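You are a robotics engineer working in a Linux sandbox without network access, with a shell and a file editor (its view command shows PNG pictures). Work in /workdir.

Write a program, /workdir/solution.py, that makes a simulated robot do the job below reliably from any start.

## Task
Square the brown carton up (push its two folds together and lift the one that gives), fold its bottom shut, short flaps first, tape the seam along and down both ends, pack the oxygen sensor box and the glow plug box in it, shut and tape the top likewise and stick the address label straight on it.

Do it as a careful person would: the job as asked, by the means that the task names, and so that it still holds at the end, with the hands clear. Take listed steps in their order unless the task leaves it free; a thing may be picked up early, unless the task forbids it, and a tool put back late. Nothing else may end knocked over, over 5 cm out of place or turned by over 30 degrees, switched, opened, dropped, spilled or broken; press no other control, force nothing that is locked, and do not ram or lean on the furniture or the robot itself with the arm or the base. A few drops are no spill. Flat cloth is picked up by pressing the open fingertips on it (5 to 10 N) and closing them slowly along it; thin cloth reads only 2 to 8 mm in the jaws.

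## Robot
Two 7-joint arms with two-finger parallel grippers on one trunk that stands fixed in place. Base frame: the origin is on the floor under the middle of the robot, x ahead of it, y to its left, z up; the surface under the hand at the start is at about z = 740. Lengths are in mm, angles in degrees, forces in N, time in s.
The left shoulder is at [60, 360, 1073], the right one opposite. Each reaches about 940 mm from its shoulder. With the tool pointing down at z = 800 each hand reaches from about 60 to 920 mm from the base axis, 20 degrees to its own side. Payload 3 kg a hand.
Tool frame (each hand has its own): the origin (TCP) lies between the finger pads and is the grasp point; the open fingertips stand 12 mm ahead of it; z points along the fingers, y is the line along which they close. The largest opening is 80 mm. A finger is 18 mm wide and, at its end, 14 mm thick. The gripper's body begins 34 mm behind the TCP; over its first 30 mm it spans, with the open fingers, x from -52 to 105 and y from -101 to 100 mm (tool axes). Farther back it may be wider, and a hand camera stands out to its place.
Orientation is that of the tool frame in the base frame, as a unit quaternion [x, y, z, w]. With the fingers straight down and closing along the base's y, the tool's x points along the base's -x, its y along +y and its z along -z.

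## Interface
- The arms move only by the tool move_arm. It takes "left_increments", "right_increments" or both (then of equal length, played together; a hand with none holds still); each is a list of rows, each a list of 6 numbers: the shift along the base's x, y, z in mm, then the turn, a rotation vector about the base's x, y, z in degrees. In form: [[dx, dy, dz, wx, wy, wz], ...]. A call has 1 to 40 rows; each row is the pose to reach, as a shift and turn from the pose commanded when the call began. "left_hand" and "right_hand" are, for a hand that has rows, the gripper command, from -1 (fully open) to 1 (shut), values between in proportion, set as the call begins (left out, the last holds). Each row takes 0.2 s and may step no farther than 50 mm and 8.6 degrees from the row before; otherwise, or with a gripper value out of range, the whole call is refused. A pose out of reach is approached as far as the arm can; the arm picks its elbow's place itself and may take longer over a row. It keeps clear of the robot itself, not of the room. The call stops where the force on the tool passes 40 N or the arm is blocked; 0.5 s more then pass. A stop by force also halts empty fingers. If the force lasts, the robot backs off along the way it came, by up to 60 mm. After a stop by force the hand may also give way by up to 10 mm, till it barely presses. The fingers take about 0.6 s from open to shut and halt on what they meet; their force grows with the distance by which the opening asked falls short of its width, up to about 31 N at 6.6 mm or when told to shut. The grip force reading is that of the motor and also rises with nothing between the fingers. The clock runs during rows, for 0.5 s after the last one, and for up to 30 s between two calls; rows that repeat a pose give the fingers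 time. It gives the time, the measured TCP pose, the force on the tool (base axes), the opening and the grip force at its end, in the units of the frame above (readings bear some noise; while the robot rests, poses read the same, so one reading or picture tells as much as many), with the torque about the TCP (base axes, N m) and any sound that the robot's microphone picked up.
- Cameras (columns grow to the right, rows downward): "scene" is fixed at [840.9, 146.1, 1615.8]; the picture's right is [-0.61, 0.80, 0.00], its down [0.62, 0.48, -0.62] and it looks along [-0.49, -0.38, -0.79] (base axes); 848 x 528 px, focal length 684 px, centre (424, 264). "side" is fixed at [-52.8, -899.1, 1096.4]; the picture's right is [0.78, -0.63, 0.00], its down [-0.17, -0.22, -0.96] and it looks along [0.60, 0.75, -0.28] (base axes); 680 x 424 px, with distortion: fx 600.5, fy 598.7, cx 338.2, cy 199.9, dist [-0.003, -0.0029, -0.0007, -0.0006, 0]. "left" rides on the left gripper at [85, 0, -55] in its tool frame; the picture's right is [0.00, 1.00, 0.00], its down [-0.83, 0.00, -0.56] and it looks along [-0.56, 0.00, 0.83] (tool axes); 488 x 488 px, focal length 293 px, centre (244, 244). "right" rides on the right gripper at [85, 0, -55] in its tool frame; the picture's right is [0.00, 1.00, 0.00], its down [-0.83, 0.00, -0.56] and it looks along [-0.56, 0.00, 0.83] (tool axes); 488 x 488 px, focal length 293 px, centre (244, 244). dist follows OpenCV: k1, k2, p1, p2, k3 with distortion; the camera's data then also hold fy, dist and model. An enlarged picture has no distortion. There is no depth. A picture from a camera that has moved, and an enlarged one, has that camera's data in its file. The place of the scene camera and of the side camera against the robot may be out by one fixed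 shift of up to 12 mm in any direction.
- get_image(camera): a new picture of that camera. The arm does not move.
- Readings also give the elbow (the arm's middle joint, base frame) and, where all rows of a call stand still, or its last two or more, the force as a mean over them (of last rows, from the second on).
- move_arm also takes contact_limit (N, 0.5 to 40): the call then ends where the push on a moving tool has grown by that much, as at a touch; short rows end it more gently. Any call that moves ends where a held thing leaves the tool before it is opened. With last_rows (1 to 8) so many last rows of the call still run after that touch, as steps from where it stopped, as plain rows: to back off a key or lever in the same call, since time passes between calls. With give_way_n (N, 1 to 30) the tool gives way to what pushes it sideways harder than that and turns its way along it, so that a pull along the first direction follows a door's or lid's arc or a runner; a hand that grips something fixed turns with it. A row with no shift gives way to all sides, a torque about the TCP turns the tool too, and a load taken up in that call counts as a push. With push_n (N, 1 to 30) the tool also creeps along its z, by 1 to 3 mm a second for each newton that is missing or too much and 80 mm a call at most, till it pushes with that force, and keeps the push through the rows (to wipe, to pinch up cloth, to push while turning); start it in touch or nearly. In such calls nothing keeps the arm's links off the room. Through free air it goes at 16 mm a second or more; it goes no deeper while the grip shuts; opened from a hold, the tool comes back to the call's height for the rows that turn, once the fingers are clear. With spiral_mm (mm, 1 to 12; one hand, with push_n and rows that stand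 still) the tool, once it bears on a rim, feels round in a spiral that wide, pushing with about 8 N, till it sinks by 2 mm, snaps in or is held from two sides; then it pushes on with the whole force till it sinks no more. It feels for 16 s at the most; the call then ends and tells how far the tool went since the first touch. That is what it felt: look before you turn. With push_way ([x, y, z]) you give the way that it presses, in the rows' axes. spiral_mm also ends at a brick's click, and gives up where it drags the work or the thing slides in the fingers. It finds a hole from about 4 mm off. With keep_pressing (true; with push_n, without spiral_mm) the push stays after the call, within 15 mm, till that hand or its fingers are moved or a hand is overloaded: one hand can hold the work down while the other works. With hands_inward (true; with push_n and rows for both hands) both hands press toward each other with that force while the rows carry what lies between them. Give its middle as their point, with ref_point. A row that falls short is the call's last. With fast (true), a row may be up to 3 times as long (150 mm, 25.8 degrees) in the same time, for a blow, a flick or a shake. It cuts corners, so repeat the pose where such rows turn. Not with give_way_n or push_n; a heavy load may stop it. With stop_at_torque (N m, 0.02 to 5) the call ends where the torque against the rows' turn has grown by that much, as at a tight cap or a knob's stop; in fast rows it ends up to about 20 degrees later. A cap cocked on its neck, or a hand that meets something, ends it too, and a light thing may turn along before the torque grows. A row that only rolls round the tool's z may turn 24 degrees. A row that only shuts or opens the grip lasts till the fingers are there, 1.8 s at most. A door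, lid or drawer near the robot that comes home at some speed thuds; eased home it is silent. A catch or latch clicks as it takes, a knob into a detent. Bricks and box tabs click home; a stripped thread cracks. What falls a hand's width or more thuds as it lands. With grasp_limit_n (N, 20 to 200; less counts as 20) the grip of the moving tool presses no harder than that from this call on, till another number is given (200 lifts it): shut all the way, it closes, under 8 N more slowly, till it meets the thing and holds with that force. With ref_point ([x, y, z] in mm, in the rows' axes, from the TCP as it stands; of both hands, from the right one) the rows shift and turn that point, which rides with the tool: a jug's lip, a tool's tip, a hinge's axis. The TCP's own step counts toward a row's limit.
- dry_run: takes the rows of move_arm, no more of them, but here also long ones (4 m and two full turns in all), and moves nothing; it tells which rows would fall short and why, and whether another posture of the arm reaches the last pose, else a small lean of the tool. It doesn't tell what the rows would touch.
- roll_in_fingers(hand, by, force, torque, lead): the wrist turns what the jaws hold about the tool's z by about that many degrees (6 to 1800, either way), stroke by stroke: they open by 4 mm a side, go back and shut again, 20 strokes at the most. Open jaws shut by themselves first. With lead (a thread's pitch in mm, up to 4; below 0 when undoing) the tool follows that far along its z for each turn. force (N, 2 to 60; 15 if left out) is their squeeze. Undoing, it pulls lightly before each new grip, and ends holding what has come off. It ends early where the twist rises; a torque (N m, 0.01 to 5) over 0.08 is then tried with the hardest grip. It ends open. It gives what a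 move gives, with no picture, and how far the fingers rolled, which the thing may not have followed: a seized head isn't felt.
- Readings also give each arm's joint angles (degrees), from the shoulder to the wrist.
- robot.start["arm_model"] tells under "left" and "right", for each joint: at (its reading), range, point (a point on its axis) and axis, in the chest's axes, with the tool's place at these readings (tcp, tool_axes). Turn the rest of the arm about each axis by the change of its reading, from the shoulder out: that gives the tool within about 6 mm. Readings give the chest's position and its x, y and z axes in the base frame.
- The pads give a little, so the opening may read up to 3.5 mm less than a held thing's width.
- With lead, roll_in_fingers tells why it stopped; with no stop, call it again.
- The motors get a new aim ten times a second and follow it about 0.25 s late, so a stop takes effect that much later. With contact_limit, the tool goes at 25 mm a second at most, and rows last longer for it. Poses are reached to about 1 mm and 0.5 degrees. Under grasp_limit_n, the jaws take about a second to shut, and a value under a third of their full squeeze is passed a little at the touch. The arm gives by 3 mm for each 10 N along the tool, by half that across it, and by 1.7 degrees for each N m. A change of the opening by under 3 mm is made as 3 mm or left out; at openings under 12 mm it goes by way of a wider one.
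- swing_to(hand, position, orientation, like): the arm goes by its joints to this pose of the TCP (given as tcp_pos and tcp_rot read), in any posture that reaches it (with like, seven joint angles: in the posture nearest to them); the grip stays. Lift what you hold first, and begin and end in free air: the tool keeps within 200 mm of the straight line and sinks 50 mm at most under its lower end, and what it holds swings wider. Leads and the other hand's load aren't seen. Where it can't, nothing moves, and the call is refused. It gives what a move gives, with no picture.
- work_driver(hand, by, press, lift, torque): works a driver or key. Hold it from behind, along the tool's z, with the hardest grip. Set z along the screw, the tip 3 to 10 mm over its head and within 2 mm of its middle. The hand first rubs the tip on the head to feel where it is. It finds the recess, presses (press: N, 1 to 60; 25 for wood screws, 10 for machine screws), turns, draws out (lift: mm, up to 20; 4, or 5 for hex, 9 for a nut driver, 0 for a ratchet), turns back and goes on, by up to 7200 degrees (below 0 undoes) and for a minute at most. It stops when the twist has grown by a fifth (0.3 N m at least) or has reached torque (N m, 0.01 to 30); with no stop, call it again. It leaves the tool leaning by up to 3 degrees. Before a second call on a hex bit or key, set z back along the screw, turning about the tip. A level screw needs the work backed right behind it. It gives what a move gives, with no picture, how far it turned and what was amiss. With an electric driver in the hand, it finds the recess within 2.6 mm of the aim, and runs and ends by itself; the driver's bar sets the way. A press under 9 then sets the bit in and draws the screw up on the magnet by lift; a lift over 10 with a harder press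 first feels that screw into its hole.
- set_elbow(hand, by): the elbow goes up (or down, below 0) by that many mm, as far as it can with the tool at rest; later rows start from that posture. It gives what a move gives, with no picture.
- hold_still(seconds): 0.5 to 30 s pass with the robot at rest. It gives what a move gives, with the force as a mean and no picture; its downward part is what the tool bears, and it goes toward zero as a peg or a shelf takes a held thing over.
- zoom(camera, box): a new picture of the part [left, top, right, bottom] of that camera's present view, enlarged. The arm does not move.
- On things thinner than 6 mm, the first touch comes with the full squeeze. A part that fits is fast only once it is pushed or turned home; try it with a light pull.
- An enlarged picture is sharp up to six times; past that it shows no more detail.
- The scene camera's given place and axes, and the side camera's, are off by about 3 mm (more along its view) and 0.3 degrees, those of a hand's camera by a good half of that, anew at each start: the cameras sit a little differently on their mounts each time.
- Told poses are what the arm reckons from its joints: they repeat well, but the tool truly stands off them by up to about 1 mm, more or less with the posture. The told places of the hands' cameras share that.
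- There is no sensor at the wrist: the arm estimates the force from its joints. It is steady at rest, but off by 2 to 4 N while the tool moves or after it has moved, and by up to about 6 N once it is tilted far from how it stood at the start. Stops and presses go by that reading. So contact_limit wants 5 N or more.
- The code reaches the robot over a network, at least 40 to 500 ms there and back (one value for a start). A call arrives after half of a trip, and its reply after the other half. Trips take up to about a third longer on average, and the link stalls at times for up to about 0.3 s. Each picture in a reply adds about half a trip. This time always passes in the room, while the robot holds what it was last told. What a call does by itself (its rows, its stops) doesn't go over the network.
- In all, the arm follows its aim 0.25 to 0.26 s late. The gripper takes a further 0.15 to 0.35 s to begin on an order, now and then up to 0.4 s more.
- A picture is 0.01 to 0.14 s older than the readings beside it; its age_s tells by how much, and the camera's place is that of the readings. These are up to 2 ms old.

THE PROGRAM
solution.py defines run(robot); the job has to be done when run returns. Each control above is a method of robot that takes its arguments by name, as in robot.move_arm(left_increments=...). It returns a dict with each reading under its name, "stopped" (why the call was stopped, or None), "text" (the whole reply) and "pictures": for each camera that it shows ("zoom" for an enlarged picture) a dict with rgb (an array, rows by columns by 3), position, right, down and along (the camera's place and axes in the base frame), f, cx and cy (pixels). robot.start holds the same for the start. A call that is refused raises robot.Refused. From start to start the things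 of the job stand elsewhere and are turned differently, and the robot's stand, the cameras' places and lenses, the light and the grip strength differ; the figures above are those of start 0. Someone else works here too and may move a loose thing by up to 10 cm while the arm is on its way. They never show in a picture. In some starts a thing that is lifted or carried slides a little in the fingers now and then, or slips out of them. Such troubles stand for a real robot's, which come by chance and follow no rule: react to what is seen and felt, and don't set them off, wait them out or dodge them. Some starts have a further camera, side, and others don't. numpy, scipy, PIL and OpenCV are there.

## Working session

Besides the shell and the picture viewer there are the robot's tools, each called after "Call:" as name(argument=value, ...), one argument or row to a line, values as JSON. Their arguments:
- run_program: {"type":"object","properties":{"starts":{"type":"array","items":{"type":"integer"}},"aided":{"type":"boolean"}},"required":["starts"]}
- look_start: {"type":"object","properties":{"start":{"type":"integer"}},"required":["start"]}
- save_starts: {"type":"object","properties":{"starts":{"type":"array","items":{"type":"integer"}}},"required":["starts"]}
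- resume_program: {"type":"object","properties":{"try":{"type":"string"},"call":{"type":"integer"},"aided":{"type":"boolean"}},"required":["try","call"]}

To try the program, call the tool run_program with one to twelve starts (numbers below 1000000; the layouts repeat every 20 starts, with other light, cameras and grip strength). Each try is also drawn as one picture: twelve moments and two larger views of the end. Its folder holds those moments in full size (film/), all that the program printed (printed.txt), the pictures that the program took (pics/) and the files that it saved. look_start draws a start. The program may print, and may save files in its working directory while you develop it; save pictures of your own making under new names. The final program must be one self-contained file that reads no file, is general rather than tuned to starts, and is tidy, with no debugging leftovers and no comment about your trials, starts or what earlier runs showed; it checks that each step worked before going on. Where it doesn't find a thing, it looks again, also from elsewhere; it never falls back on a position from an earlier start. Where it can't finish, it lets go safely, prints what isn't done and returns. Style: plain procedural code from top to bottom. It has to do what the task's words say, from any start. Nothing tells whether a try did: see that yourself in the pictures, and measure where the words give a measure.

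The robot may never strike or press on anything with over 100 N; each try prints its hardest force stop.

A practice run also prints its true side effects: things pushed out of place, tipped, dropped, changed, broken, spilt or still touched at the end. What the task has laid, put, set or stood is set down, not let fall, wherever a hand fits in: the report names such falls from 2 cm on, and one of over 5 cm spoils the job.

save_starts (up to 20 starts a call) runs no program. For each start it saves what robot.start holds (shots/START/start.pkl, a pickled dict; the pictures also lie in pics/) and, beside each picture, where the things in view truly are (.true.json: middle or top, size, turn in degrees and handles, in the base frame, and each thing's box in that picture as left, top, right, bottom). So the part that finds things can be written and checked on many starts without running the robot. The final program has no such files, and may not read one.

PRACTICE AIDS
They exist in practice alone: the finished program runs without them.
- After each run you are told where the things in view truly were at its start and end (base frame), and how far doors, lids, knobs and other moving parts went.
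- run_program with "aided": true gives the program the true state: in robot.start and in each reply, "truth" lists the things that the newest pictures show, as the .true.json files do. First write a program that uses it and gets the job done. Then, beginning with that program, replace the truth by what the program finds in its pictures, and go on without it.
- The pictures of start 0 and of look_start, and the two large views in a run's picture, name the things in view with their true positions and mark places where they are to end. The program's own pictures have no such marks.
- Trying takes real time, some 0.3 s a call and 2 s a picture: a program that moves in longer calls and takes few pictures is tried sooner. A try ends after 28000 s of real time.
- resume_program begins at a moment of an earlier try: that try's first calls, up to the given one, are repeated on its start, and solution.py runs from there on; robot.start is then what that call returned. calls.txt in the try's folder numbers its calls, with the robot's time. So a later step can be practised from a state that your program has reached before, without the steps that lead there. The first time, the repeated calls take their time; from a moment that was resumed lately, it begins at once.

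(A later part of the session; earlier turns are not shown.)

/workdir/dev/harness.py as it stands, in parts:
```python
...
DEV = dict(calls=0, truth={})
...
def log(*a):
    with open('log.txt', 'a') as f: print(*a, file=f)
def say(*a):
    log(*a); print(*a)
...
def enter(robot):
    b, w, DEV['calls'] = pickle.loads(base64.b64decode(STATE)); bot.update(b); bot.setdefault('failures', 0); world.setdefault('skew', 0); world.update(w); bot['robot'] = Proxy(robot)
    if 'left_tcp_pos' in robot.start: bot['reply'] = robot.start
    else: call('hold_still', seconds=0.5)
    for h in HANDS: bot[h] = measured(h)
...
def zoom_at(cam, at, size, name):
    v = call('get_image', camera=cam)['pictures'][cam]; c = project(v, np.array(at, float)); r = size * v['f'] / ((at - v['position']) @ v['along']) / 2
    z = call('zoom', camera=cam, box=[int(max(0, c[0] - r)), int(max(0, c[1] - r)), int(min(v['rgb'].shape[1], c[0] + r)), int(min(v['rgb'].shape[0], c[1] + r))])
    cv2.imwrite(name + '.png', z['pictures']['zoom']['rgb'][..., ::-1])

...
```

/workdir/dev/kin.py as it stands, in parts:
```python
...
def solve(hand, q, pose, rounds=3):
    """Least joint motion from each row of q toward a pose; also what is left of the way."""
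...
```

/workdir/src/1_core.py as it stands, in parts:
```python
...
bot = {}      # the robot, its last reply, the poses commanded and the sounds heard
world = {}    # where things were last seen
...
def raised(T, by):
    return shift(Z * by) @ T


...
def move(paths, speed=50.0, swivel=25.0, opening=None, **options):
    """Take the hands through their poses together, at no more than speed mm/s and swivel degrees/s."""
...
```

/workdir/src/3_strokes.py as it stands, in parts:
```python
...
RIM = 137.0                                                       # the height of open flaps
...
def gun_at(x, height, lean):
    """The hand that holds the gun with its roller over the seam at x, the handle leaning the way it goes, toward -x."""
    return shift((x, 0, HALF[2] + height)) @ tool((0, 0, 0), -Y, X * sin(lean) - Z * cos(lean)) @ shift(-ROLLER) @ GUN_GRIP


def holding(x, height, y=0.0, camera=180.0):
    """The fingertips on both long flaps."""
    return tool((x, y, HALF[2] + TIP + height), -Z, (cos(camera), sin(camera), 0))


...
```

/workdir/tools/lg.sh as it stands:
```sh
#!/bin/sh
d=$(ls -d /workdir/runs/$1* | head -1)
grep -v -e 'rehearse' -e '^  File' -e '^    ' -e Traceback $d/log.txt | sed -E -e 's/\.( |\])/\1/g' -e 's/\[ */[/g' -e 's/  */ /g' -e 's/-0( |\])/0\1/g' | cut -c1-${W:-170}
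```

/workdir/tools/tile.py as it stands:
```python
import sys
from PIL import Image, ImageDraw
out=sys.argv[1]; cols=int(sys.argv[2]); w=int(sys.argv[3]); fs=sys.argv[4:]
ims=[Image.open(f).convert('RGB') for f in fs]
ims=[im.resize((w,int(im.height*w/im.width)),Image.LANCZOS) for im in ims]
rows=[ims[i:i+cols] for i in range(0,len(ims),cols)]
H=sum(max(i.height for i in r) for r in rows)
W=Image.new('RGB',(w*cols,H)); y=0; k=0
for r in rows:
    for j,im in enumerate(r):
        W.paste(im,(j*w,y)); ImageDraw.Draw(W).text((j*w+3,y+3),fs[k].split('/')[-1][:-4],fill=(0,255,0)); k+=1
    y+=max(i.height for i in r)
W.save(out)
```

```bash
cd /workdir && cat src/5_steps.py dev/harness.py dev/x1.py tools/build.py tools/go.sh tools/off.py
```

```text
# ------------------------------------------------------------------ choosing where to work
def rim_points(half, middle=(0, 0)):
    sides = np.linspace(-1, 1, 9)
    return np.array([(middle[0] + half[0] * a, middle[1] + half[1] * b, 30) for a in sides for b in sides if max(abs(a), abs(b)) == 1])


def best_place(azimuths, strokes, footprint, support, height=0.0):
    """The place near the carton where it stands free and the arms can play all the strokes, each given as (paths, loads)."""
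    here = world['carton']
    grid = itertools.product(range(320, 721, 20), range(-380, 1, 25), azimuths)
    frames = np.array([here] + [place(*figures) for figures in grid])
    cost = np.linalg.norm(frames[:, :3, 3] - here[:3, 3], axis=1) / 150 + np.linalg.norm(twist(here, frames), axis=1) / 60
    cost[1:] += 1
    for T, room in ((frames, 25), (blend(np.broadcast_to(here, frames.shape), frames, 0.5), 10)):
        cost += lack(clearance(apply(T, footprint), 0, ('carton',)), room)
    feet = apply(frames, support)
    cost += lack((feet[..., 0] - world['edge'][0] - world['edge'][1] * feet[..., 1]).min(axis=1), 20)
    frames = frames @ shift(Z * height)
    for paths, loads in strokes:
        for h, poses in at(frames, paths).items():
            held = np.vstack([HAND, loads.get(h, NO_LOAD)])
            alive = cost < 30
            cost[alive] += lack(clearance(apply(poses[:, alive], held[:, :3]), held[:, 3], ('carton',)).min(axis=0), 12) / 2
    for paths, loads in strokes:
        alive = np.argsort(cost)[:700]
        alive = alive[cost[alive] < cost[alive[0]] + 25]
        frames, cost = frames[alive], cost[alive] + rehearse(at(frames[alive], paths), loads=loads)[0]
    return frames[cost.argmin()] @ shift(-Z * height)


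def apart(a, b):
    return np.linalg.norm(a[:3, 3] - b[:3, 3]) + 2 * np.linalg.norm(twist(a, b))


# ------------------------------------------------------------------ the steps
def find_lying(angle):
    frame, (angle,) = find_carton(lying_shape, [angle], [8], (20, 30) if angle < 8 else (42, 50))
    world['angle'] = angle
    return frame, angle


def find_standing(height, angles):
    frame, (*angles, world['skew']) = find_carton(lambda *a: standing_shape(height, a[:4], a[4]), [*angles, 0], [12, 12, 12, 12, 6])
    return frame, angles


def first_look():
    views = survey()
    guesses = [(*(p[:2] + np.array([cos(a), sin(a)]) * WIDTH / 2), a) for p in patches(views, 'brown', 0, 30000) for a in range(10, 180, 20)]
    if not guesses:
        raise Trouble('could not find the carton')
    note_carton(place(*fit_carton(views, lambda: lying_shape(2), guesses, ())[0]), lying_shape(2))
    world['angle'] = 2


def slide_flat(start, end):
    paths = flat_press()
    take_up(start, paths)
    stroke(start, paths, slice(1, 2), speed=150, opening=80)
    stroke(start, paths, slice(2, 3))
    nudge(HANDS, Z * -5, speed=10, push_n=7)
    nudge(HANDS, Z * 0, push_n=7)
    move({h: [end @ np.linalg.inv(start) @ bot[h]] for h in HANDS}, swivel=12, push_n=7)
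    stroke(end, paths, slice(1, None, -1), speed=100)
    note_carton(end, lying_shape(2))


def open_walls(frame, angle):
    frame = frame @ shift(X * drift(angle))
    paths, further = squaring(angle, min(10 + 1.3 * bot['failures'], 12.6)), overbending()
    take_up(frame, paths)
    stroke(frame, paths, slice(1, 2), speed=150, opening=40)
    stroke(frame, paths, slice(2, 3), speed=40)
    stroke(frame, paths, slice(3, 4), speed=15)
    if angle < 8:
        stroke(frame, paths, slice(4, 9), speed=30)
        if np.linalg.norm(reading('right', 'force')) > 18:
            stroke(frame, paths, slice(7, 1, -1), speed=30)
            raise Trouble('the carton tilted and did not open')
    stroke(frame, paths, slice(9 if angle < 8 else 4, None), speed=40)
    for _ in range(2):
        nudge(['right'], Z * 0, push_n=18, push_way=[0, 0, -1], keep_pressing=True)
    move({'left': [frame @ shift(way) @ paths['left'][-1] for way in ((20, 0, 10), (50, 0, 90), (130, 0, 240))]}, speed=100)
    bot['right'] = frame @ further['right'][0]
    stroke(frame, further, slice(1, 5), speed=35, push_n=15, push_way=[0, 0, -1])
    call('hold_still', seconds=15 if angle < 8 else 30)
    stroke(frame, further, slice(5, -2), speed=20)
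    stroke(frame, further, slice(-2, None), speed=100)
    note_carton(frame @ shift(-X * drift(90)), lying_shape(90))


def square_up():
    frame, angle = find_lying(world['angle'])
    if angle < 8:
        angle, squared = 2, shift(-X * drift(90))
        flat = rim_points(((LENGTH + WIDTH) / 2, RIM), (-WIDTH / 2, 0))
        strokes = [(squaring(), {}), (overbending(), {}), (standing_up(squared, squared), {})]
        goal = best_place(np.arange(67.5, 121, 7.5), strokes, flat, rim_points((LENGTH / 2, 70)))
        if apart(frame, goal) > 1:
            slide_flat(frame, goal)
            frame = find_lying(2)[0]
    if angle < 87:
        open_walls(frame, angle)
        frame, angle = find_lying(90)
    for _ in range(3):
        if 1.2 < abs(angle - 90) < 15:
            paths = trimming(angle)
            take_up(frame, paths)
            stroke(frame, paths, slice(1, 2), speed=120, opening=40)
            stroke(frame, paths, slice(2, 5), speed=15)
            stroke(frame, paths, slice(5, None), speed=120)
            frame, angle = find_lying(90)
    if abs(angle - 90) > 3:
        raise Trouble('the walls stand at %.0f degrees' % angle)


def roll(paths):
    take_up(np.eye(4), paths)
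    move({h: p[1] for h, p in paths.items()}, speed=80, opening=45)
    stroke(np.eye(4), paths, slice(2, 3))
    stroke(np.eye(4), paths, slice(3, 4), speed=15)
    stroke(np.eye(4), paths, slice(4, -4), speed=75, swivel=20)
    stroke(np.eye(4), paths, slice(-4, -2), speed=25)
    stroke(np.eye(4), paths, slice(-2, None), speed=100)


def stand_bottom_up():
    start = world['carton']
    end = best_place(np.arange(67.5, 121, 7.5), [(standing_up(np.eye(4), np.eye(4)), {}), (pinching(RIM), {})],
                     rim_points(HALF), rim_points(HALF))
    roll(standing_up(start, end))
    note_carton(end, standing_shape(RIM, [0] * 4))
    find_standing(RIM, [0] * 4)


def carry(end, height, spread):
    up = shift(Z * height)
    def lay_out(option):
        return carrying(world['carton'] @ up, end @ up, *option, spread, world['skew'] if abs(world['skew']) > 2 else 0)
    paths = lay_out(easiest(list(itertools.product((1, -1), (85, 62, 100, -85))), lay_out))
    take_up(np.eye(4), paths)
    stroke(np.eye(4), paths, slice(1, 2), speed=120, opening=80)
    stroke(np.eye(4), paths, slice(2, 3))
    jaws(HANDS, 0)
    if not all(1.5 < reading(h, 'opening') < 6 for h in HANDS):
        raise Trouble('a flap is not between the fingers')
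    stroke(np.eye(4), paths, slice(3, 6), speed=60, swivel=20)
    stroke(np.eye(4), paths, slice(6, 7), speed=25)
    world['carton'] = end
    jaws(HANDS, 80)
    if spread:
        stroke(np.eye(4), paths, slice(7, -1))
    stroke(np.eye(4), paths, slice(-1, None), speed=120)


def fold_short_flaps(height):
    """Bring the carton to where the short flaps can be folded, bend the long ones out of the hands' way, and fold."""
    paths = short_flap_folding(1)
    strokes = [(paths, {}), (pinching(0, True), {})]
    carry(best_place(np.arange(40, 76, 5), strokes, rim_points(HALF), rim_points(HALF), height), height, True)
    frame = raised(find_standing(height, [0, 0, -15, -15])[0], height)
    take_up(frame, paths)
    stroke(frame, paths, slice(1, 2), speed=120, opening=80)
    stroke(frame, paths, slice(2, 10))
    stroke(frame, paths, slice(10, 15), speed=20)
    if bot['failures']:
        call('hold_still', seconds=3 * bot['failures'])
    stroke(frame, paths, slice(15, -1), speed=30)
    stroke(frame, paths, slice(-1, None), speed=150)
    if min(find_standing(height, [90, 90, -15, -15])[1][:2]) < 55:
        raise Trouble('a short flap did not stay down')


def fold_long_flaps(height):
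    strokes = [(long_flap_folding(), {}), (pinching(0), {})]
    if height == RIM:
        strokes.append((turning_on_end(shift(-Z * RIM), shift(-Z * RIM)), {}))
    else:
        strokes.append((labelling(), {}))
    carry(best_place(np.arange(-10, 51, 5), strokes, rim_points(HALF), rim_points(HALF), height), height, False)
    frame = raised(find_standing(height, [90, 90, -8, -8])[0], height)
    paths = long_flap_folding()
    take_up(frame, paths)
    stroke(frame, paths, slice(1, 2), speed=120, opening=80)
    feel_way(frame, paths, slice(2, 9), 18)
    stroke(frame, paths, slice(9, 11), speed=20)
    call('hold_still', seconds=6)
    stroke(frame, paths, slice(11, -1), speed=30)
    stroke(frame, paths, slice(-1, None), speed=150)
    if min(find_standing(height, [90, 90, 50, 50])[1][2:]) < 35:
        raise Trouble('a long flap did not stay down')


def come_over(name, finder, hand, grip):
    """Bring the open hand over a thing, and lower as long as its camera shows the thing where it was."""
    for _ in range(4):
        paths = picking(grip(world[name]), hand)
        take_up(np.eye(4), paths, ignore=(name,))
        jaws([hand], 80)
        for row in range(2):
            stroke(np.eye(4), paths, slice(row, row + 1), speed=120)
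            expected, found = world[name], finder([photo(hand)])
            if found is None:
                stroke(np.eye(4), paths, slice(1), speed=120)
                survey()
                break
            moved = apart(grip(found), grip(expected)) > 20
            world[name] = blend(expected, found, 0.5) if row and not moved else found
            if moved:
                stroke(np.eye(4), paths, slice(1), speed=120)
                break
            paths = picking(grip(world[name]), hand)
        else:
            return paths
    raise Trouble('could not get over the ' + name)


def take_gun():
    paths = come_over('tape gun', find_gun, 'right', lambda pose: pose @ GUN_GRIP)
    world.setdefault('home', world['tape gun'])
    feel_way(np.eye(4), paths, slice(2, 3))
    jaws(['right'], 0, grasp_limit_n=200)
    jaws(['right'], 0)
    if not 18 < reading('right', 'opening') < 25:
        raise Trouble('the handle is not between the fingers')
    bot['right', 'load'], bot['right', 'busy'] = GUN_LOAD, True
    del world['blocks']['tape gun']
    stroke(np.eye(4), paths, slice(1, None, -1), speed=100)


def bear_on(way, force, most):
    """Step the gun along a way until it presses with a force, or begins to turn in the fingers."""
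    nudge(['right'], way * 3, speed=15)
    free, width, push = reading('right', 'force'), reading('right', 'opening'), 0
    for _ in range(most):
        nudge(['right'], way * (2 if push < force - 2 else 1))
        push = (free - reading('right', 'force')) @ way
        if push > force or reading('right', 'opening') > width + 1:
            return
    raise Trouble('the roller does not meet the carton')


def tape_seam(height):
    frame, legs, felt = raised(world['carton'], height), taping(), np.zeros(3)

    def play(name, speed, **options):
        holds, guns = legs[name]
        paths = {'left': [holding(*key) for key in holds], 'right': [shift(felt) @ gun_at(*key) for key in guns]}
        bot['heard'].clear()
        stroke(frame, {h: path for h, path in paths.items() if path}, speed=speed, **options)

    def press(name, way, force):
        bear_on(frame[:3, :3] @ way, force, 16)
        felt[:] = way * ((np.linalg.solve(frame, bot['right']) - gun_at(*legs[name][1][0]))[:3, 3] @ way)
        log('felt', felt)
    take_up(frame, taping_paths(), loads={'right': GUN_LOAD})
    play('astride', 60, opening=80)
    play('hold', 30, opening=14)
    play('to wall', 80)
    press('on wall', -X, 7)
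    play('up', 20)
    press('on top', -Z, 8)
    play('first half', 30)
    play('make way', 120)
    play('second half', 30)
    play('lean over', 60)
    play('come back', 100)
    play('hold again', 25)
    press('on far wall', X, 7)
    play('down', 20)
    play('cut', 30)
    play('leave', 80)


STEPS = [('find the things', first_look),
         ('square the carton', square_up),
         ('stand it bottom up', stand_bottom_up),
         ('fold the short bottom flaps', lambda: fold_short_flaps(RIM)),
         ('fold the long bottom flaps', lambda: fold_long_flaps(RIM)),
         ('take the tape gun', take_gun),
         ('tape the bottom', lambda: tape_seam(RIM))]


def begin(robot):
    bot.update(robot=robot, reply=robot.start, heard=[], failures=0)
    world.update(blocks={}, packed=[])
    load_arms(robot.start)
    for h in HANDS:
        bot[h], bot[h, 'load'], bot[h, 'busy'] = measured(h), NO_LOAD, False


# ---- development harness
import pickle, time, base64, traceback
np.set_printoptions(precision=1, suppress=True, linewidth=200)
DEV = dict(calls=0, truth={})
class Proxy:
    def __init__(s, r): s.r = r; s.start = r.start; s.Refused = r.Refused
    def __getattr__(s, n):
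        def f(**k):
            DEV['calls'] += 1
            r = getattr(s.r, n)(**k)
            DEV['fresh'] = [x['name'] for x in r.get('truth') or []]
            for x in r.get('truth') or []: DEV['truth'][x['name']] = x
            skip = ('stops so far', 't:', 'left_', 'right_', 'chest', 'left joints allow', 'right joints allow', 'hardest press')
            e = [l[:150] for l in r['text'].split('\n') if l and not l.startswith(skip)] if n in ('move_arm', 'swing_to') else []
            if n in ('move_arm', 'swing_to'):
                log('  #%d %s L%s F%s o%.0f R%s F%s o%.1f %s' % (DEV['calls'], n[:5], np.round(r['left_tcp_pos']), np.round(r['left_force']), r['left_opening'], np.round(r['right_tcp_pos']), np.round(r['right_force']), r['right_opening'], e or ''), np.round(r['right_wrist_torque'], 1) if bot['right', 'busy'] else '', near(r), short_truth() if VERBOSE else '')
            return r
        return f
def log(*a):
    with open('log.txt', 'a') as f: print(*a, file=f)
def say(*a):
    log(*a); print(*a)
def joints_text():
    return ' '.join('%s=%.0f' % (''.join(w[0] for w in n.split()[2:]), x['now']) for n, x in sorted(DEV['truth'].items()) if 'now' in x)
def true_carton():
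    t = DEV['truth']; w = [t.get('brown carton' + k) for k in ('', ' back wall')]
    if not all(w): return ''
    return 'true front %s yaw %s tilt %s mid %s' % (w[0]['centre'], w[0]['yaw'], w[0]['tilt'], (np.array(w[0]['centre']) + w[1]['centre']) / 2)
def wrap(name, after):
    inner = globals()[name]
    def f(*a, **k):
        t = time.process_time(); r = inner(*a, **k); after(r, time.process_time() - t, *a); return r
    globals()[name] = f
def fig(T): return None if T is None else np.r_[T[:2, 3], azimuth(T)]
wrap('fit', lambda r, t, *a: log('  fit', r[0], 'q%.2f %.1fs' % (r[1], t)))
wrap('find_carton', lambda r, t, *a: log(' carton', fig(r[0]), r[1], true_carton(), flaps_text()))
wrap('best_place', lambda r, t, *a: log(' place', fig(r), '%.0fs' % t))
wrap('rehearse', lambda r, t, *a: log('  rehearse n%d best %.1f' % (len(r[0]), r[0].min())))
def after_survey(r, t):
    log(' edge', world['edge'])
    for k, n in (('tape gun', 'red tape gun'), ('feeder', 'label feeder'), ('leaflet', 'leaflet'), *zip(BOXES, BOXES)):
        x = DEV['truth'].get(n, {}); log(' ', k, fig(world.get(k)), 'true', x.get('centre'), x.get('yaw'))
wrap('survey', after_survey)
def run(robot):
    if STATE:
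        b, w, DEV['calls'] = pickle.loads(base64.b64decode(STATE)); bot.update(b); bot.setdefault('failures', 0); world.setdefault('skew', 0); world.update(w); bot['robot'] = Proxy(robot)
        if 'left_tcp_pos' in robot.start: bot['reply'] = robot.start
    else: begin(Proxy(robot))
    for i, (name, step) in list(enumerate(STEPS))[FIRST:LAST]:
        b = {k: v for k, v in bot.items() if k != 'robot'}; b['reply'] = {k: v for k, v in b['reply'].items() if k not in ('pictures', 'truth')}
        pickle.dump((b, world, DEV['calls']), open('state%d.pkl' % i, 'wb'))
        log('STEP', i, name, 'call', DEV['calls'], 't', bot['reply']['t'])
        try:
            (attempt(step) if RETRY else step())
        except Exception as e:
            say('FAILED', i, name, repr(e)); log(traceback.format_exc()); return
    b = {k: v for k, v in bot.items() if k != 'robot'}; b['reply'] = {k: v for k, v in b['reply'].items() if k not in ('pictures', 'truth')}
    pickle.dump((b, world, DEV['calls']), open('state%d.pkl' % (i + 1), 'wb'))
    say('DONE to', i, 'call', DEV['calls'])
def enter(robot):
    b, w, DEV['calls'] = pickle.loads(base64.b64decode(STATE)); bot.update(b); bot.setdefault('failures', 0); world.setdefault('skew', 0); world.update(w); bot['robot'] = Proxy(robot)
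    if 'left_tcp_pos' in robot.start: bot['reply'] = robot.start
    else: call('hold_still', seconds=0.5)
    for h in HANDS: bot[h] = measured(h)
def show(tag='', names=('lw',)):
    t = DEV['truth'].get('brown carton', {})
    log(tag, 'front', t.get('centre'), t.get('yaw'), 'tilt', t.get('tilt'), [w for w in joints_text().split() if w.split('=')[0] in names])
def zoom_at(cam, at, size, name):
    v = call('get_image', camera=cam)['pictures'][cam]; c = project(v, np.array(at, float)); r = size * v['f'] / ((at - v['position']) @ v['along']) / 2
    z = call('zoom', camera=cam, box=[int(max(0, c[0] - r)), int(max(0, c[1] - r)), int(min(v['rgb'].shape[1], c[0] + r)), int(min(v['rgb'].shape[0], c[1] + r))])
    cv2.imwrite(name + '.png', z['pictures']['zoom']['rgb'][..., ::-1])

def near(r):
    g = gap(*[balls(h, np.array(r[h + '_joint angles']), bot[h, 'load']) for h in HANDS])
    return 'gap%.0f' % g if g < 40 else ''
def short_truth():
    name = 'brown carton inside' if VERBOSE == 2 else 'brown carton'
    t = DEV['truth'].get(name, {})
    text = '%s %s t%s ' % (np.array(t.get('centre', t.get('top', []))), t.get('yaw'), t.get('tilt')) + ' '.join(w for w in joints_text().split() if w[:2] not in ('bw', 'rw') and abs(float(w.split('=')[1])) > 1.9)
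    if name not in DEV['fresh']: text = '?' + text
    old, DEV['text'] = DEV.get('text'), text
    return '| ' + text if text != old else ''
def flaps_text():
    return ' '.join(w for w in joints_text().split() if w[:2] not in ('bw', 'rw') and abs(float(w.split('=')[1])) > 1)
wrap('find_gun', lambda r, t, *a: log(' gun', fig(r), DEV['truth'].get('red tape gun', {}).get('centre'), DEV['truth'].get('red tape gun', {}).get('yaw')))
def run(robot):
    enter(robot); DEV['calls'] = 206
    try:
        f = raised(world['carton'], RIM)
        def gun(*keys, **o): move({'right': [f @ gun_at(*k) for k in keys]}, **o); log('   gun', keys[-1])
        def hold(*keys, **o): move({'left': [f @ holding(*k) for k in keys]}, **o)
        gun((-132, -55, 62), speed=15)
        hold((-20, 20, 0, 90), (-20, 20, 0, 10), speed=60); hold((-20, -4.5, 0, 10), speed=25)
        for k in ((-130, -55, 56), (-130, -55, 50), (-130, -55, 46), (-130, -55, 42), (-131, -55, 38), (-132, -55, 34), (-134, -55, 30), (-136, -55, 26)):
            gun(k, speed=30)
            if 'snap' in bot['heard']: break
        zoom_at('scene', (f @ [-124, 0, 30, 1])[:3], 200, 'a')
        for x in (-160, -200, -240, -280):
            gun((x, -40, 45), speed=40)
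        zoom_at('scene', (f @ [-124, 0, 30, 1])[:3], 300, 'b')
        zoom_at('side', (f @ [-124, 0, 30, 1])[:3], 200, 'c')
    except Exception as e:
        say('FAILED', repr(e)); log(traceback.format_exc())
"""build.py [from=RUN:STEP] [last=N] [retry=1] [verbose=1] [extra=file] | final"""
import sys,glob,base64,pickle,ast
o=dict(a.split('=') for a in sys.argv[1:] if '=' in a)
s=''.join(open(f).read() for f in sorted(glob.glob('/workdir/src/[0-9]*.py')))
if 'final' not in sys.argv:
    state,first='',0
    if 'from' in o:
        r,first=o['from'].split(':'); d=glob.glob('/workdir/runs/%s_*'%r)[0]
        raw=open('%s/state%s.pkl'%(d,first),'rb').read(); state=base64.b64encode(raw).decode()
        print('resume',d.split('/')[-1],'call',pickle.loads(raw)[2])
    s+='\nSTATE=%r\nFIRST,LAST,RETRY,VERBOSE=%s,%s,%s,%s\n'%(state,first,o.get('last',99),o.get('retry',0),o.get('verbose',0))+open('/workdir/dev/harness.py').read()
    if 'extra' in o: s+=open(o['extra']).read()
ast.parse(s); open('/workdir/solution.py','w').write(s)
#!/bin/sh
# shortened log of the newest run
d=$(ls -d /workdir/runs/* | tail -1); W=${W:-200} /workdir/tools/lg.sh $(basename $d) | grep -v -e 'swing.*o[0-9]* *$' -e '^ fit' | sed -E 's/move_ //'
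import glob,pickle,time,sys
for f in sorted(glob.glob('/workdir/src/[0-9]*.py')): exec(compile(open(f).read(),f,'exec'))
np.set_printoptions(precision=1,suppress=True,linewidth=200)
st=pickle.load(open('/workdir/shots/0/start.pkl','rb')); load_arms(st); bot['reply']=dict(st); world['blocks']={}
for h in HANDS: bot[h,'load']=NO_LOAD; bot[h,'busy']=False; bot['reply'][h+'_joint angles']=REST
def table(name,fn,xs,ys,azs):
    t=time.time(); C=[(x,y,a) for a in azs for x in xs for y in ys]
    cost=fn(C).reshape(len(azs),len(xs),len(ys))
    print('##',name,'%.1fs'%(time.time()-t),'cols y',ys,'az',azs)
    for i,x in enumerate(xs): print(x,' | '.join(''.join('%3s'%('#' if c>=99 else '%d'%c) for c in cost[k,i]) for k in range(len(azs))))
def set_layout(n,boxes=True):
    """obstacles of layout n from the saved truth"""
    sys.path.insert(0,'/workdir/tools'); from layouts import layout
    t=layout(n); world['blocks']={}
    for k,name in (('oxygen sensor box',)*2,('glow plug box',)*2):
        if boxes: s=np.array(BOXES[name][0]); world['blocks'][name]=[block(place(*t[k]['centre'][:2],t[k]['yaw']),s*(-.5,-.5,0),s*(.5,.5,1))]
    f=t.get('label feeder',dict(centre=(863,80),yaw=-90)); p=place(*f['centre'][:2],f['yaw']+90)
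    world['blocks']['feeder']=[block(p,FEEDER_HALF*(-1,-1,0),FEEDER_HALF*(1,1,2)),block(p,(-83,-38,70),(31,38,75))]; world['feeder']=p
    edge={14:490,10:420,9:385,11:350,17:400,1:260,3:285,2:215,12:230,19:215,18:255,6:215,15:235,13:195,8:200}.get(n,185); world['edge']=(edge,0)
    l=t.get('leaflet',dict(centre=(edge+585,f['centre'][1]-340),yaw=-90)); x,y,z=LEAFLET_HALF
    lean=place(*l['centre'][:2],l['yaw']+90)@shift(Z*z)@turn(Y,np.degrees(np.arctan2(x,z))); world['blocks']['leaflet']=[block(lean,(0,-y,-np.hypot(x,z)),(40,y,np.hypot(x,z)))]
```

```bash
cd /workdir && cat > dev/x1.py <<'EOF'
def run(robot):
    enter(robot); DEV['calls'] = 206
    try:
        f = raised(world['carton'], RIM)
        def gun(*keys, **o): move({'right': [f @ gun_at(*k) for k in keys]}, **o); log('   gun', keys[-1])
        def hold(*keys, **o): move({'left': [f @ holding(*k) for k in keys]}, **o)
        log(np.linalg.solve(f, bot['right'])[:3, 3], gun_at(-133, -52, 62)[:3, 3])
        gun((-132, -55, 62), speed=15)
        hold((-20, 20, 0, 90), (90, 20, 0, 45), speed=60); hold((90, -4.5, 0, 45), speed=25)
        for k in ((-129, -55, 56), (-128, -55, 50), (-128, -55, 46), (-128, -55, 42), (-129, -55, 38), (-130, -55, 34), (-132, -55, 30), (-134, -55, 26), (-136, -55, 22)):
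            gun(k, speed=30)
            if 'snap' in bot['heard']: break
        zoom_at('scene', (f @ [-124, 0, 30, 1])[:3], 200, 'a')
        zoom_at('side', (f @ [-124, 0, 30, 1])[:3], 200, 'c')
        for x in (-160, -200, -240, -280, -320):
            gun((x, -40, 40), speed=40)
        zoom_at('scene', (f @ [-124, 0, 30, 1])[:3], 300, 'b')
    except Exception as e:
        say('FAILED', repr(e)); log(traceback.format_exc())
EOF
python3 tools/build.py from=070:7 verbose=2 extra=dev/x1.py
```

```text
resume 070_start5 call 208
```

Call:
resume_program(
  try="070_start5",
  call=206,
  aided=true,
)

```text
start 5: the program ran to its end; ended at 460 s after 2 calls; force stops 0; side effects: order gun is still touched; picture: runs/072_start5/film.png
truly, at the start (base frame, mm): brown carton middle [447.0, -182.0, 742.0], turned -97.0 degrees; oxygen sensor box middle [285.0, 34.0, 760.0], turned 179.0 degrees; brown carton inside top [402.0, -176.0, 828.0], turned -97.0 degrees; glow plug box middle [319.0, 108.0, 757.0], turned -166.0 degrees; address label middle [485.0, 40.0, 815.0], turned -90.0 degrees; label feeder middle [511.0, 40.0, 777.0], turned -90.0 degrees; brown carton back top flap middle [519.0, -362.0, 752.0], turned to 0.0 degrees (shut 90.0, open 0.0); brown carton back wall middle [425.0, -350.0, 752.0], turned to 178.0 degrees (shut 90.0, open 0.0); brown carton right top flap middle [510.0, -396.0, 745.0], turned to -0.0 degrees (shut 90.0, open 0.0); brown carton right wall middle [421.0, -385.0, 745.0], turned to 2.0 degrees (shut 90.0, open 0.0); brown carton back bottom flap middle [332.0, -338.0, 752.0], turned to 0.0 degrees (shut 90.0, open 0.0); leaflet middle [769.0, -300.0, 873.0], turned -90.0 degrees; brown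 carton front top flap middle [540.0, -193.0, 742.0], turned to 0.0 degrees (shut 90.0, open 0.0); brown carton right bottom flap middle [332.0, -374.0, 745.0], turned to -0.0 degrees (shut 90.0, open 0.0); brown carton left top flap middle [540.0, -158.0, 749.0], turned to 0.0 degrees (shut 90.0, open 0.0); brown carton left wall middle [451.0, -147.0, 749.0], turned to 2.0 degrees (shut 90.0, open 0.0)
truly, at the end (base frame, mm): brown carton middle [588.0, -180.0, 876.0], turned 128.0 degrees; oxygen sensor box middle [285.0, 34.0, 760.0], turned 179.0 degrees; brown carton inside top [520.0, -233.0, 921.0], turned 128.0 degrees; glow plug box middle [319.0, 108.0, 757.0], turned -166.0 degrees; address label middle [485.0, 40.0, 815.0], turned -90.0 degrees; brown carton left bottom flap middle [568.0, -292.0, 922.0], turned to 91.9 degrees (shut 90.0, open 0.0); red tape gun middle [380.0, -44.0, 985.0], turned -53.0 degrees; brown carton front bottom flap middle [554.0, -206.0, 927.0], turned to 90.3 degrees (shut 90.0, open 0.0); brown carton back bottom flap middle [482.0, -255.0, 927.0], turned to 90.3 degrees (shut 90.0, open 0.0); brown carton left wall middle [593.0, -327.0, 876.0], turned to 87.7 degrees (shut 90.0, open 0.0); brown carton back wall middle [447.0, -281.0, 876.0], turned to 92.3 degrees (shut 90.0, open 0.0); brown carton right bottom flap middle [468.0, -170.0, 923.0], turned to 90.7 degrees (shut 90.0, open 0.0); brown carton left top flap middle [593.0, -327.0, 787.0], turned to 0.0 degrees (shut 90.0, open 0.0); brown carton right wall middle [443.0, -135.0, 876.0], turned to 87.7 degrees (shut 90.0, open 0.0); brown carton front top flap middle [588.0, -180.0, 783.0], turned to 0.9 degrees (shut 90.0, open 0.0); brown carton back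 top flap middle [448.0, -281.0, 783.0], turned to 1.4 degrees (shut 90.0, open 0.0)
truly, parts that move: brown carton back top flap turns from 90 (shut) to 0 (open) degrees: 0 at the start, 0 to 1.5 on the way, 1.4 at the end; brown carton back wall turns from 90 (shut) to 0 (open) degrees: 178 at the start, 92.3 to 178 on the way, 92.3 at the end; brown carton right top flap turns from 90 (shut) to 0 (open) degrees: -0 at the start, -0 to -0 on the way, -0 at the end; brown carton right wall turns from 90 (shut) to 0 (open) degrees: 2 at the start, 2 to 87.7 on the way, 87.7 at the end; brown carton back bottom flap turns from 90 (shut) to 0 (open) degrees: 0 at the start, 0 to 90.3 on the way, 90.3 at the end; brown carton front top flap turns from 90 (shut) to 0 (open) degrees: 0 at the start, 0 to 0.9 on the way, 0.9 at the end; brown carton right bottom flap turns from 90 (shut) to 0 (open) degrees: -0 at the start, -0 to 90.7 on the way, 90.7 at the end; brown carton left top flap turns from 90 (shut) to 0 (open) degrees: 0 at the start, 0 to 0 on the way, 0 at the end
FAILED Trouble('a pose was out of reach')
```

```bash
cd /workdir && W=260 tools/go.sh | head -30
```

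```text
[-270.2 -2.4 115.2] [-276.4 -2 115.1]
 #207 L[509 -214 941] F[0 -5 7] o13 R[354 -11 990] F[-1 -2 -4] o23.1 [0 0.4 0 ] gap20 | [519 -233 921] 128.0 tNone bbf=90 btf=2 fbf=90 lbf=92 lw=88 rbf=91
 gun (-132, -55, 62)
 #208 L[552 -272 957] F[0 -1 2] o14 R[354 -11 989] F[0 -2 -3] o23.1 ['left hand out of reach, approached as far as the arm can: row 10 (row 10: the arm is stretched; short by 13.0 mm and 5.0 degrees)'] [-0.2 0.4 0 ] gap20 | [520 -233 921] 128.0 tNone bbf
FAILED Trouble('a pose was out of reach')
<run_path>.Trouble: a pose was out of reach
```

```bash
cd /workdir && sed -i 's/(90, 20, 0, 45)/(40, 20, 0, 80)/; s/hold((90, -4.5, 0, 45)/hold((40, -4.5, 0, 80)/' dev/x1.py && python3 tools/build.py from=070:7 verbose=2 extra=dev/x1.py
```

```text
resume 070_start5 call 208
```

Call:
resume_program(
  try="070_start5",
  call=206,
  aided=true,
)

```text
start 5: the program ran to its end; ended at 469 s after 12 calls; force stops 0; side effects: order carton back bottom is still touched; order carton front bottom is still touched; order gun is still touched; picture: runs/073_start5/film.png
truly, at the start (base frame, mm): brown carton middle [447.0, -182.0, 742.0], turned -97.0 degrees; oxygen sensor box middle [285.0, 34.0, 760.0], turned 179.0 degrees; brown carton inside top [402.0, -176.0, 828.0], turned -97.0 degrees; glow plug box middle [319.0, 108.0, 757.0], turned -166.0 degrees; address label middle [485.0, 40.0, 815.0], turned -90.0 degrees; label feeder middle [511.0, 40.0, 777.0], turned -90.0 degrees; brown carton back top flap middle [519.0, -362.0, 752.0], turned to 0.0 degrees (shut 90.0, open 0.0); brown carton back wall middle [425.0, -350.0, 752.0], turned to 178.0 degrees (shut 90.0, open 0.0); brown carton right top flap middle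 [510.0, -396.0, 745.0], turned to -0.0 degrees (shut 90.0, open 0.0); brown carton right wall middle [421.0, -385.0, 745.0], turned to 2.0 degrees (shut 90.0, open 0.0); brown carton back bottom flap middle [332.0, -338.0, 752.0], turned to 0.0 degrees (shut 90.0, open 0.0); leaflet middle [769.0, -300.0, 873.0], turned -90.0 degrees; brown carton front top flap middle [540.0, -193.0, 742.0], turned to 0.0 degrees (shut 90.0, open 0.0); brown carton right bottom flap middle [332.0, -374.0, 745.0], turned to -0.0 degrees (shut 90.0, open 0.0); brown carton left top flap middle [540.0, -158.0, 749.0], turned to 0.0 degrees (shut 90.0, open 0.0); brown carton left wall middle [451.0, -147.0, 749.0], turned to 2.0 degrees (shut 90.0, open 0.0)
truly, at the end (base frame, mm): brown carton middle [589.0, -180.0, 876.0], turned 128.0 degrees; oxygen sensor box middle [285.0, 34.0, 760.0], turned 179.0 degrees; brown carton inside top [521.0, -234.0, 921.0], turned 128.0 degrees; glow plug box middle [319.0, 108.0, 757.0], turned -166.0 degrees; address label middle [485.0, 40.0, 815.0], turned -90.0 degrees; brown carton left bottom flap middle [568.0, -292.0, 922.0], turned to 91.9 degrees (shut 90.0, open 0.0); brown carton front bottom flap middle [555.0, -207.0, 927.0], turned to 90.3 degrees (shut 90.0, open 0.0); brown carton back bottom flap middle [482.0, -256.0, 927.0], turned to 90.3 degrees (shut 90.0, open 0.0); red tape gun middle [398.0, -68.0, 1024.0], turned -53.0 degrees; brown carton left wall middle [594.0, -327.0, 876.0], turned to 87.7 degrees (shut 90.0, open 0.0); brown carton back wall middle [448.0, -283.0, 876.0], turned to 92.3 degrees (shut 90.0, open 0.0); brown carton right bottom flap middle [469.0, -171.0, 923.0], turned to 90.7 degrees (shut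 90.0, open 0.0); brown carton right wall middle [443.0, -136.0, 876.0], turned to 87.7 degrees (shut 90.0, open 0.0); brown carton left top flap middle [594.0, -327.0, 787.0], turned to 0.0 degrees (shut 90.0, open 0.0); brown carton front top flap middle [588.0, -181.0, 783.0], turned to 1.0 degrees (shut 90.0, open 0.0); brown carton back top flap middle [449.0, -282.0, 783.0], turned to 1.3 degrees (shut 90.0, open 0.0)
truly, parts that move: brown carton back top flap turns from 90 (shut) to 0 (open) degrees: 0 at the start, 0 to 1.5 on the way, 1.3 at the end; brown carton back wall turns from 90 (shut) to 0 (open) degrees: 178 at the start, 92.3 to 178 on the way, 92.3 at the end; brown carton right top flap turns from 90 (shut) to 0 (open) degrees: -0 at the start, -0 to -0 on the way, -0 at the end; brown carton right wall turns from 90 (shut) to 0 (open) degrees: 2 at the start, 2 to 87.7 on the way, 87.7 at the end; brown carton back bottom flap turns from 90 (shut) to 0 (open) degrees: 0 at the start, 0 to 90.3 on the way, 90.3 at the end; brown carton front top flap turns from 90 (shut) to 0 (open) degrees: 0 at the start, 0 to 1 on the way, 1 at the end; brown carton right bottom flap turns from 90 (shut) to 0 (open) degrees: -0 at the start, -0 to 90.7 on the way, 90.7 at the end; brown carton left top flap turns from 90 (shut) to 0 (open) degrees: 0 at the start, 0 to 0 on the way, 0 at the end
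FAILED Trouble('a pose was out of reach')
```

```bash
cd /workdir && W=230 tools/go.sh | grep -v '^ gun' | head -30
```

```text
[-270.2 -2.4 115.2] [-276.4 -2 115.1]
 #207 L[509 -214 941] F[0 -5 7] o13 R[354 -11 990] F[-1 -2 -4] o23.1 [0 0.4 0 ] gap20 | [519 -233 921] 128.0 tNone bbf=90 btf=2 fbf=90 lbf=92 lw=88 rbf=91
 #208 L[544 -259 957] F[-1 -1 1] o14 R[354 -11 989] F[-1 -1 -2] o23.1 [-0.1 0.4 -0.2] | [520 -233 921] 128.0 tNone bbf=90 fbf=90 lbf=92 lw=88 rbf=91
 #209 L[544 -260 941] F[-4 3 14] o14 R[354 -11 989] F[-1 -1 -2] o23.1 [-0.1 0.4 -0.2] 
 #210 L[544 -260 941] F[-3 2 14] o14 R[363 -23 1004] F[-3 1 -3] o23.1 [0 0.4 -0.3] | [520 -234 921] 128.0 tNone bbf=90 fbf=90 lbf=92 lw=88 rbf=91
 #211 L[544 -260 941] F[-2 1 14] o14 R[372 -35 1016] F[-3 0 -4] o23.1 [0.3 0.4 -0.1] | [521 -234 921] 128.0 tNone bbf=90 fbf=90 lbf=92 lw=88 rbf=91
 #212 L[544 -260 941] F[-2 1 13] o14 R[378 -44 1024] F[-1 0 -4] o23.1 [0 0.2 0 ] 
 #213 L[544 -260 941] F[-2 0 13] o14 R[384 -52 1032] F[-4 2 -2] o23.1 ['heard: snap'] [0.2 0.5 -0.2] gap35 
 #218 L[544 -260 941] F[-2 0 13] o14 R[374 -38 1043] F[1 -1 -2] o23.1 ['right hand out of reach, approached as far as the arm can: row 4 (row 4: the arm would meet the other arm; short by 5.0 mm and 0.0 degrees)'] [-0.2 0.4 
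FAILED Trouble('a pose was out of reach')
<run_path>.Trouble: a pose was out of reach
```

```bash
cd /workdir && grep '#218' runs/073_start5/log.txt; python3 tools/tile.py out/t.png 2 600 runs/073_start5/a.png runs/073_start5/c.png; ls runs/073_start5/film | tail -3
```

```text
  #218 move_ L[ 544. -260.  941.] F[-2.  0. 13.] o14 R[ 374.  -38. 1043.] F[ 1. -1. -2.] o23.1 ['right hand out of reach, approached as far as the arm can: row 4 (row 4: the arm would meet the other arm; short by 5.0 mm and 0.0 degrees)'] [-0.2  0.4 -0.1] gap28 
09_469s.png
10_469s.png
11_469s.png
```

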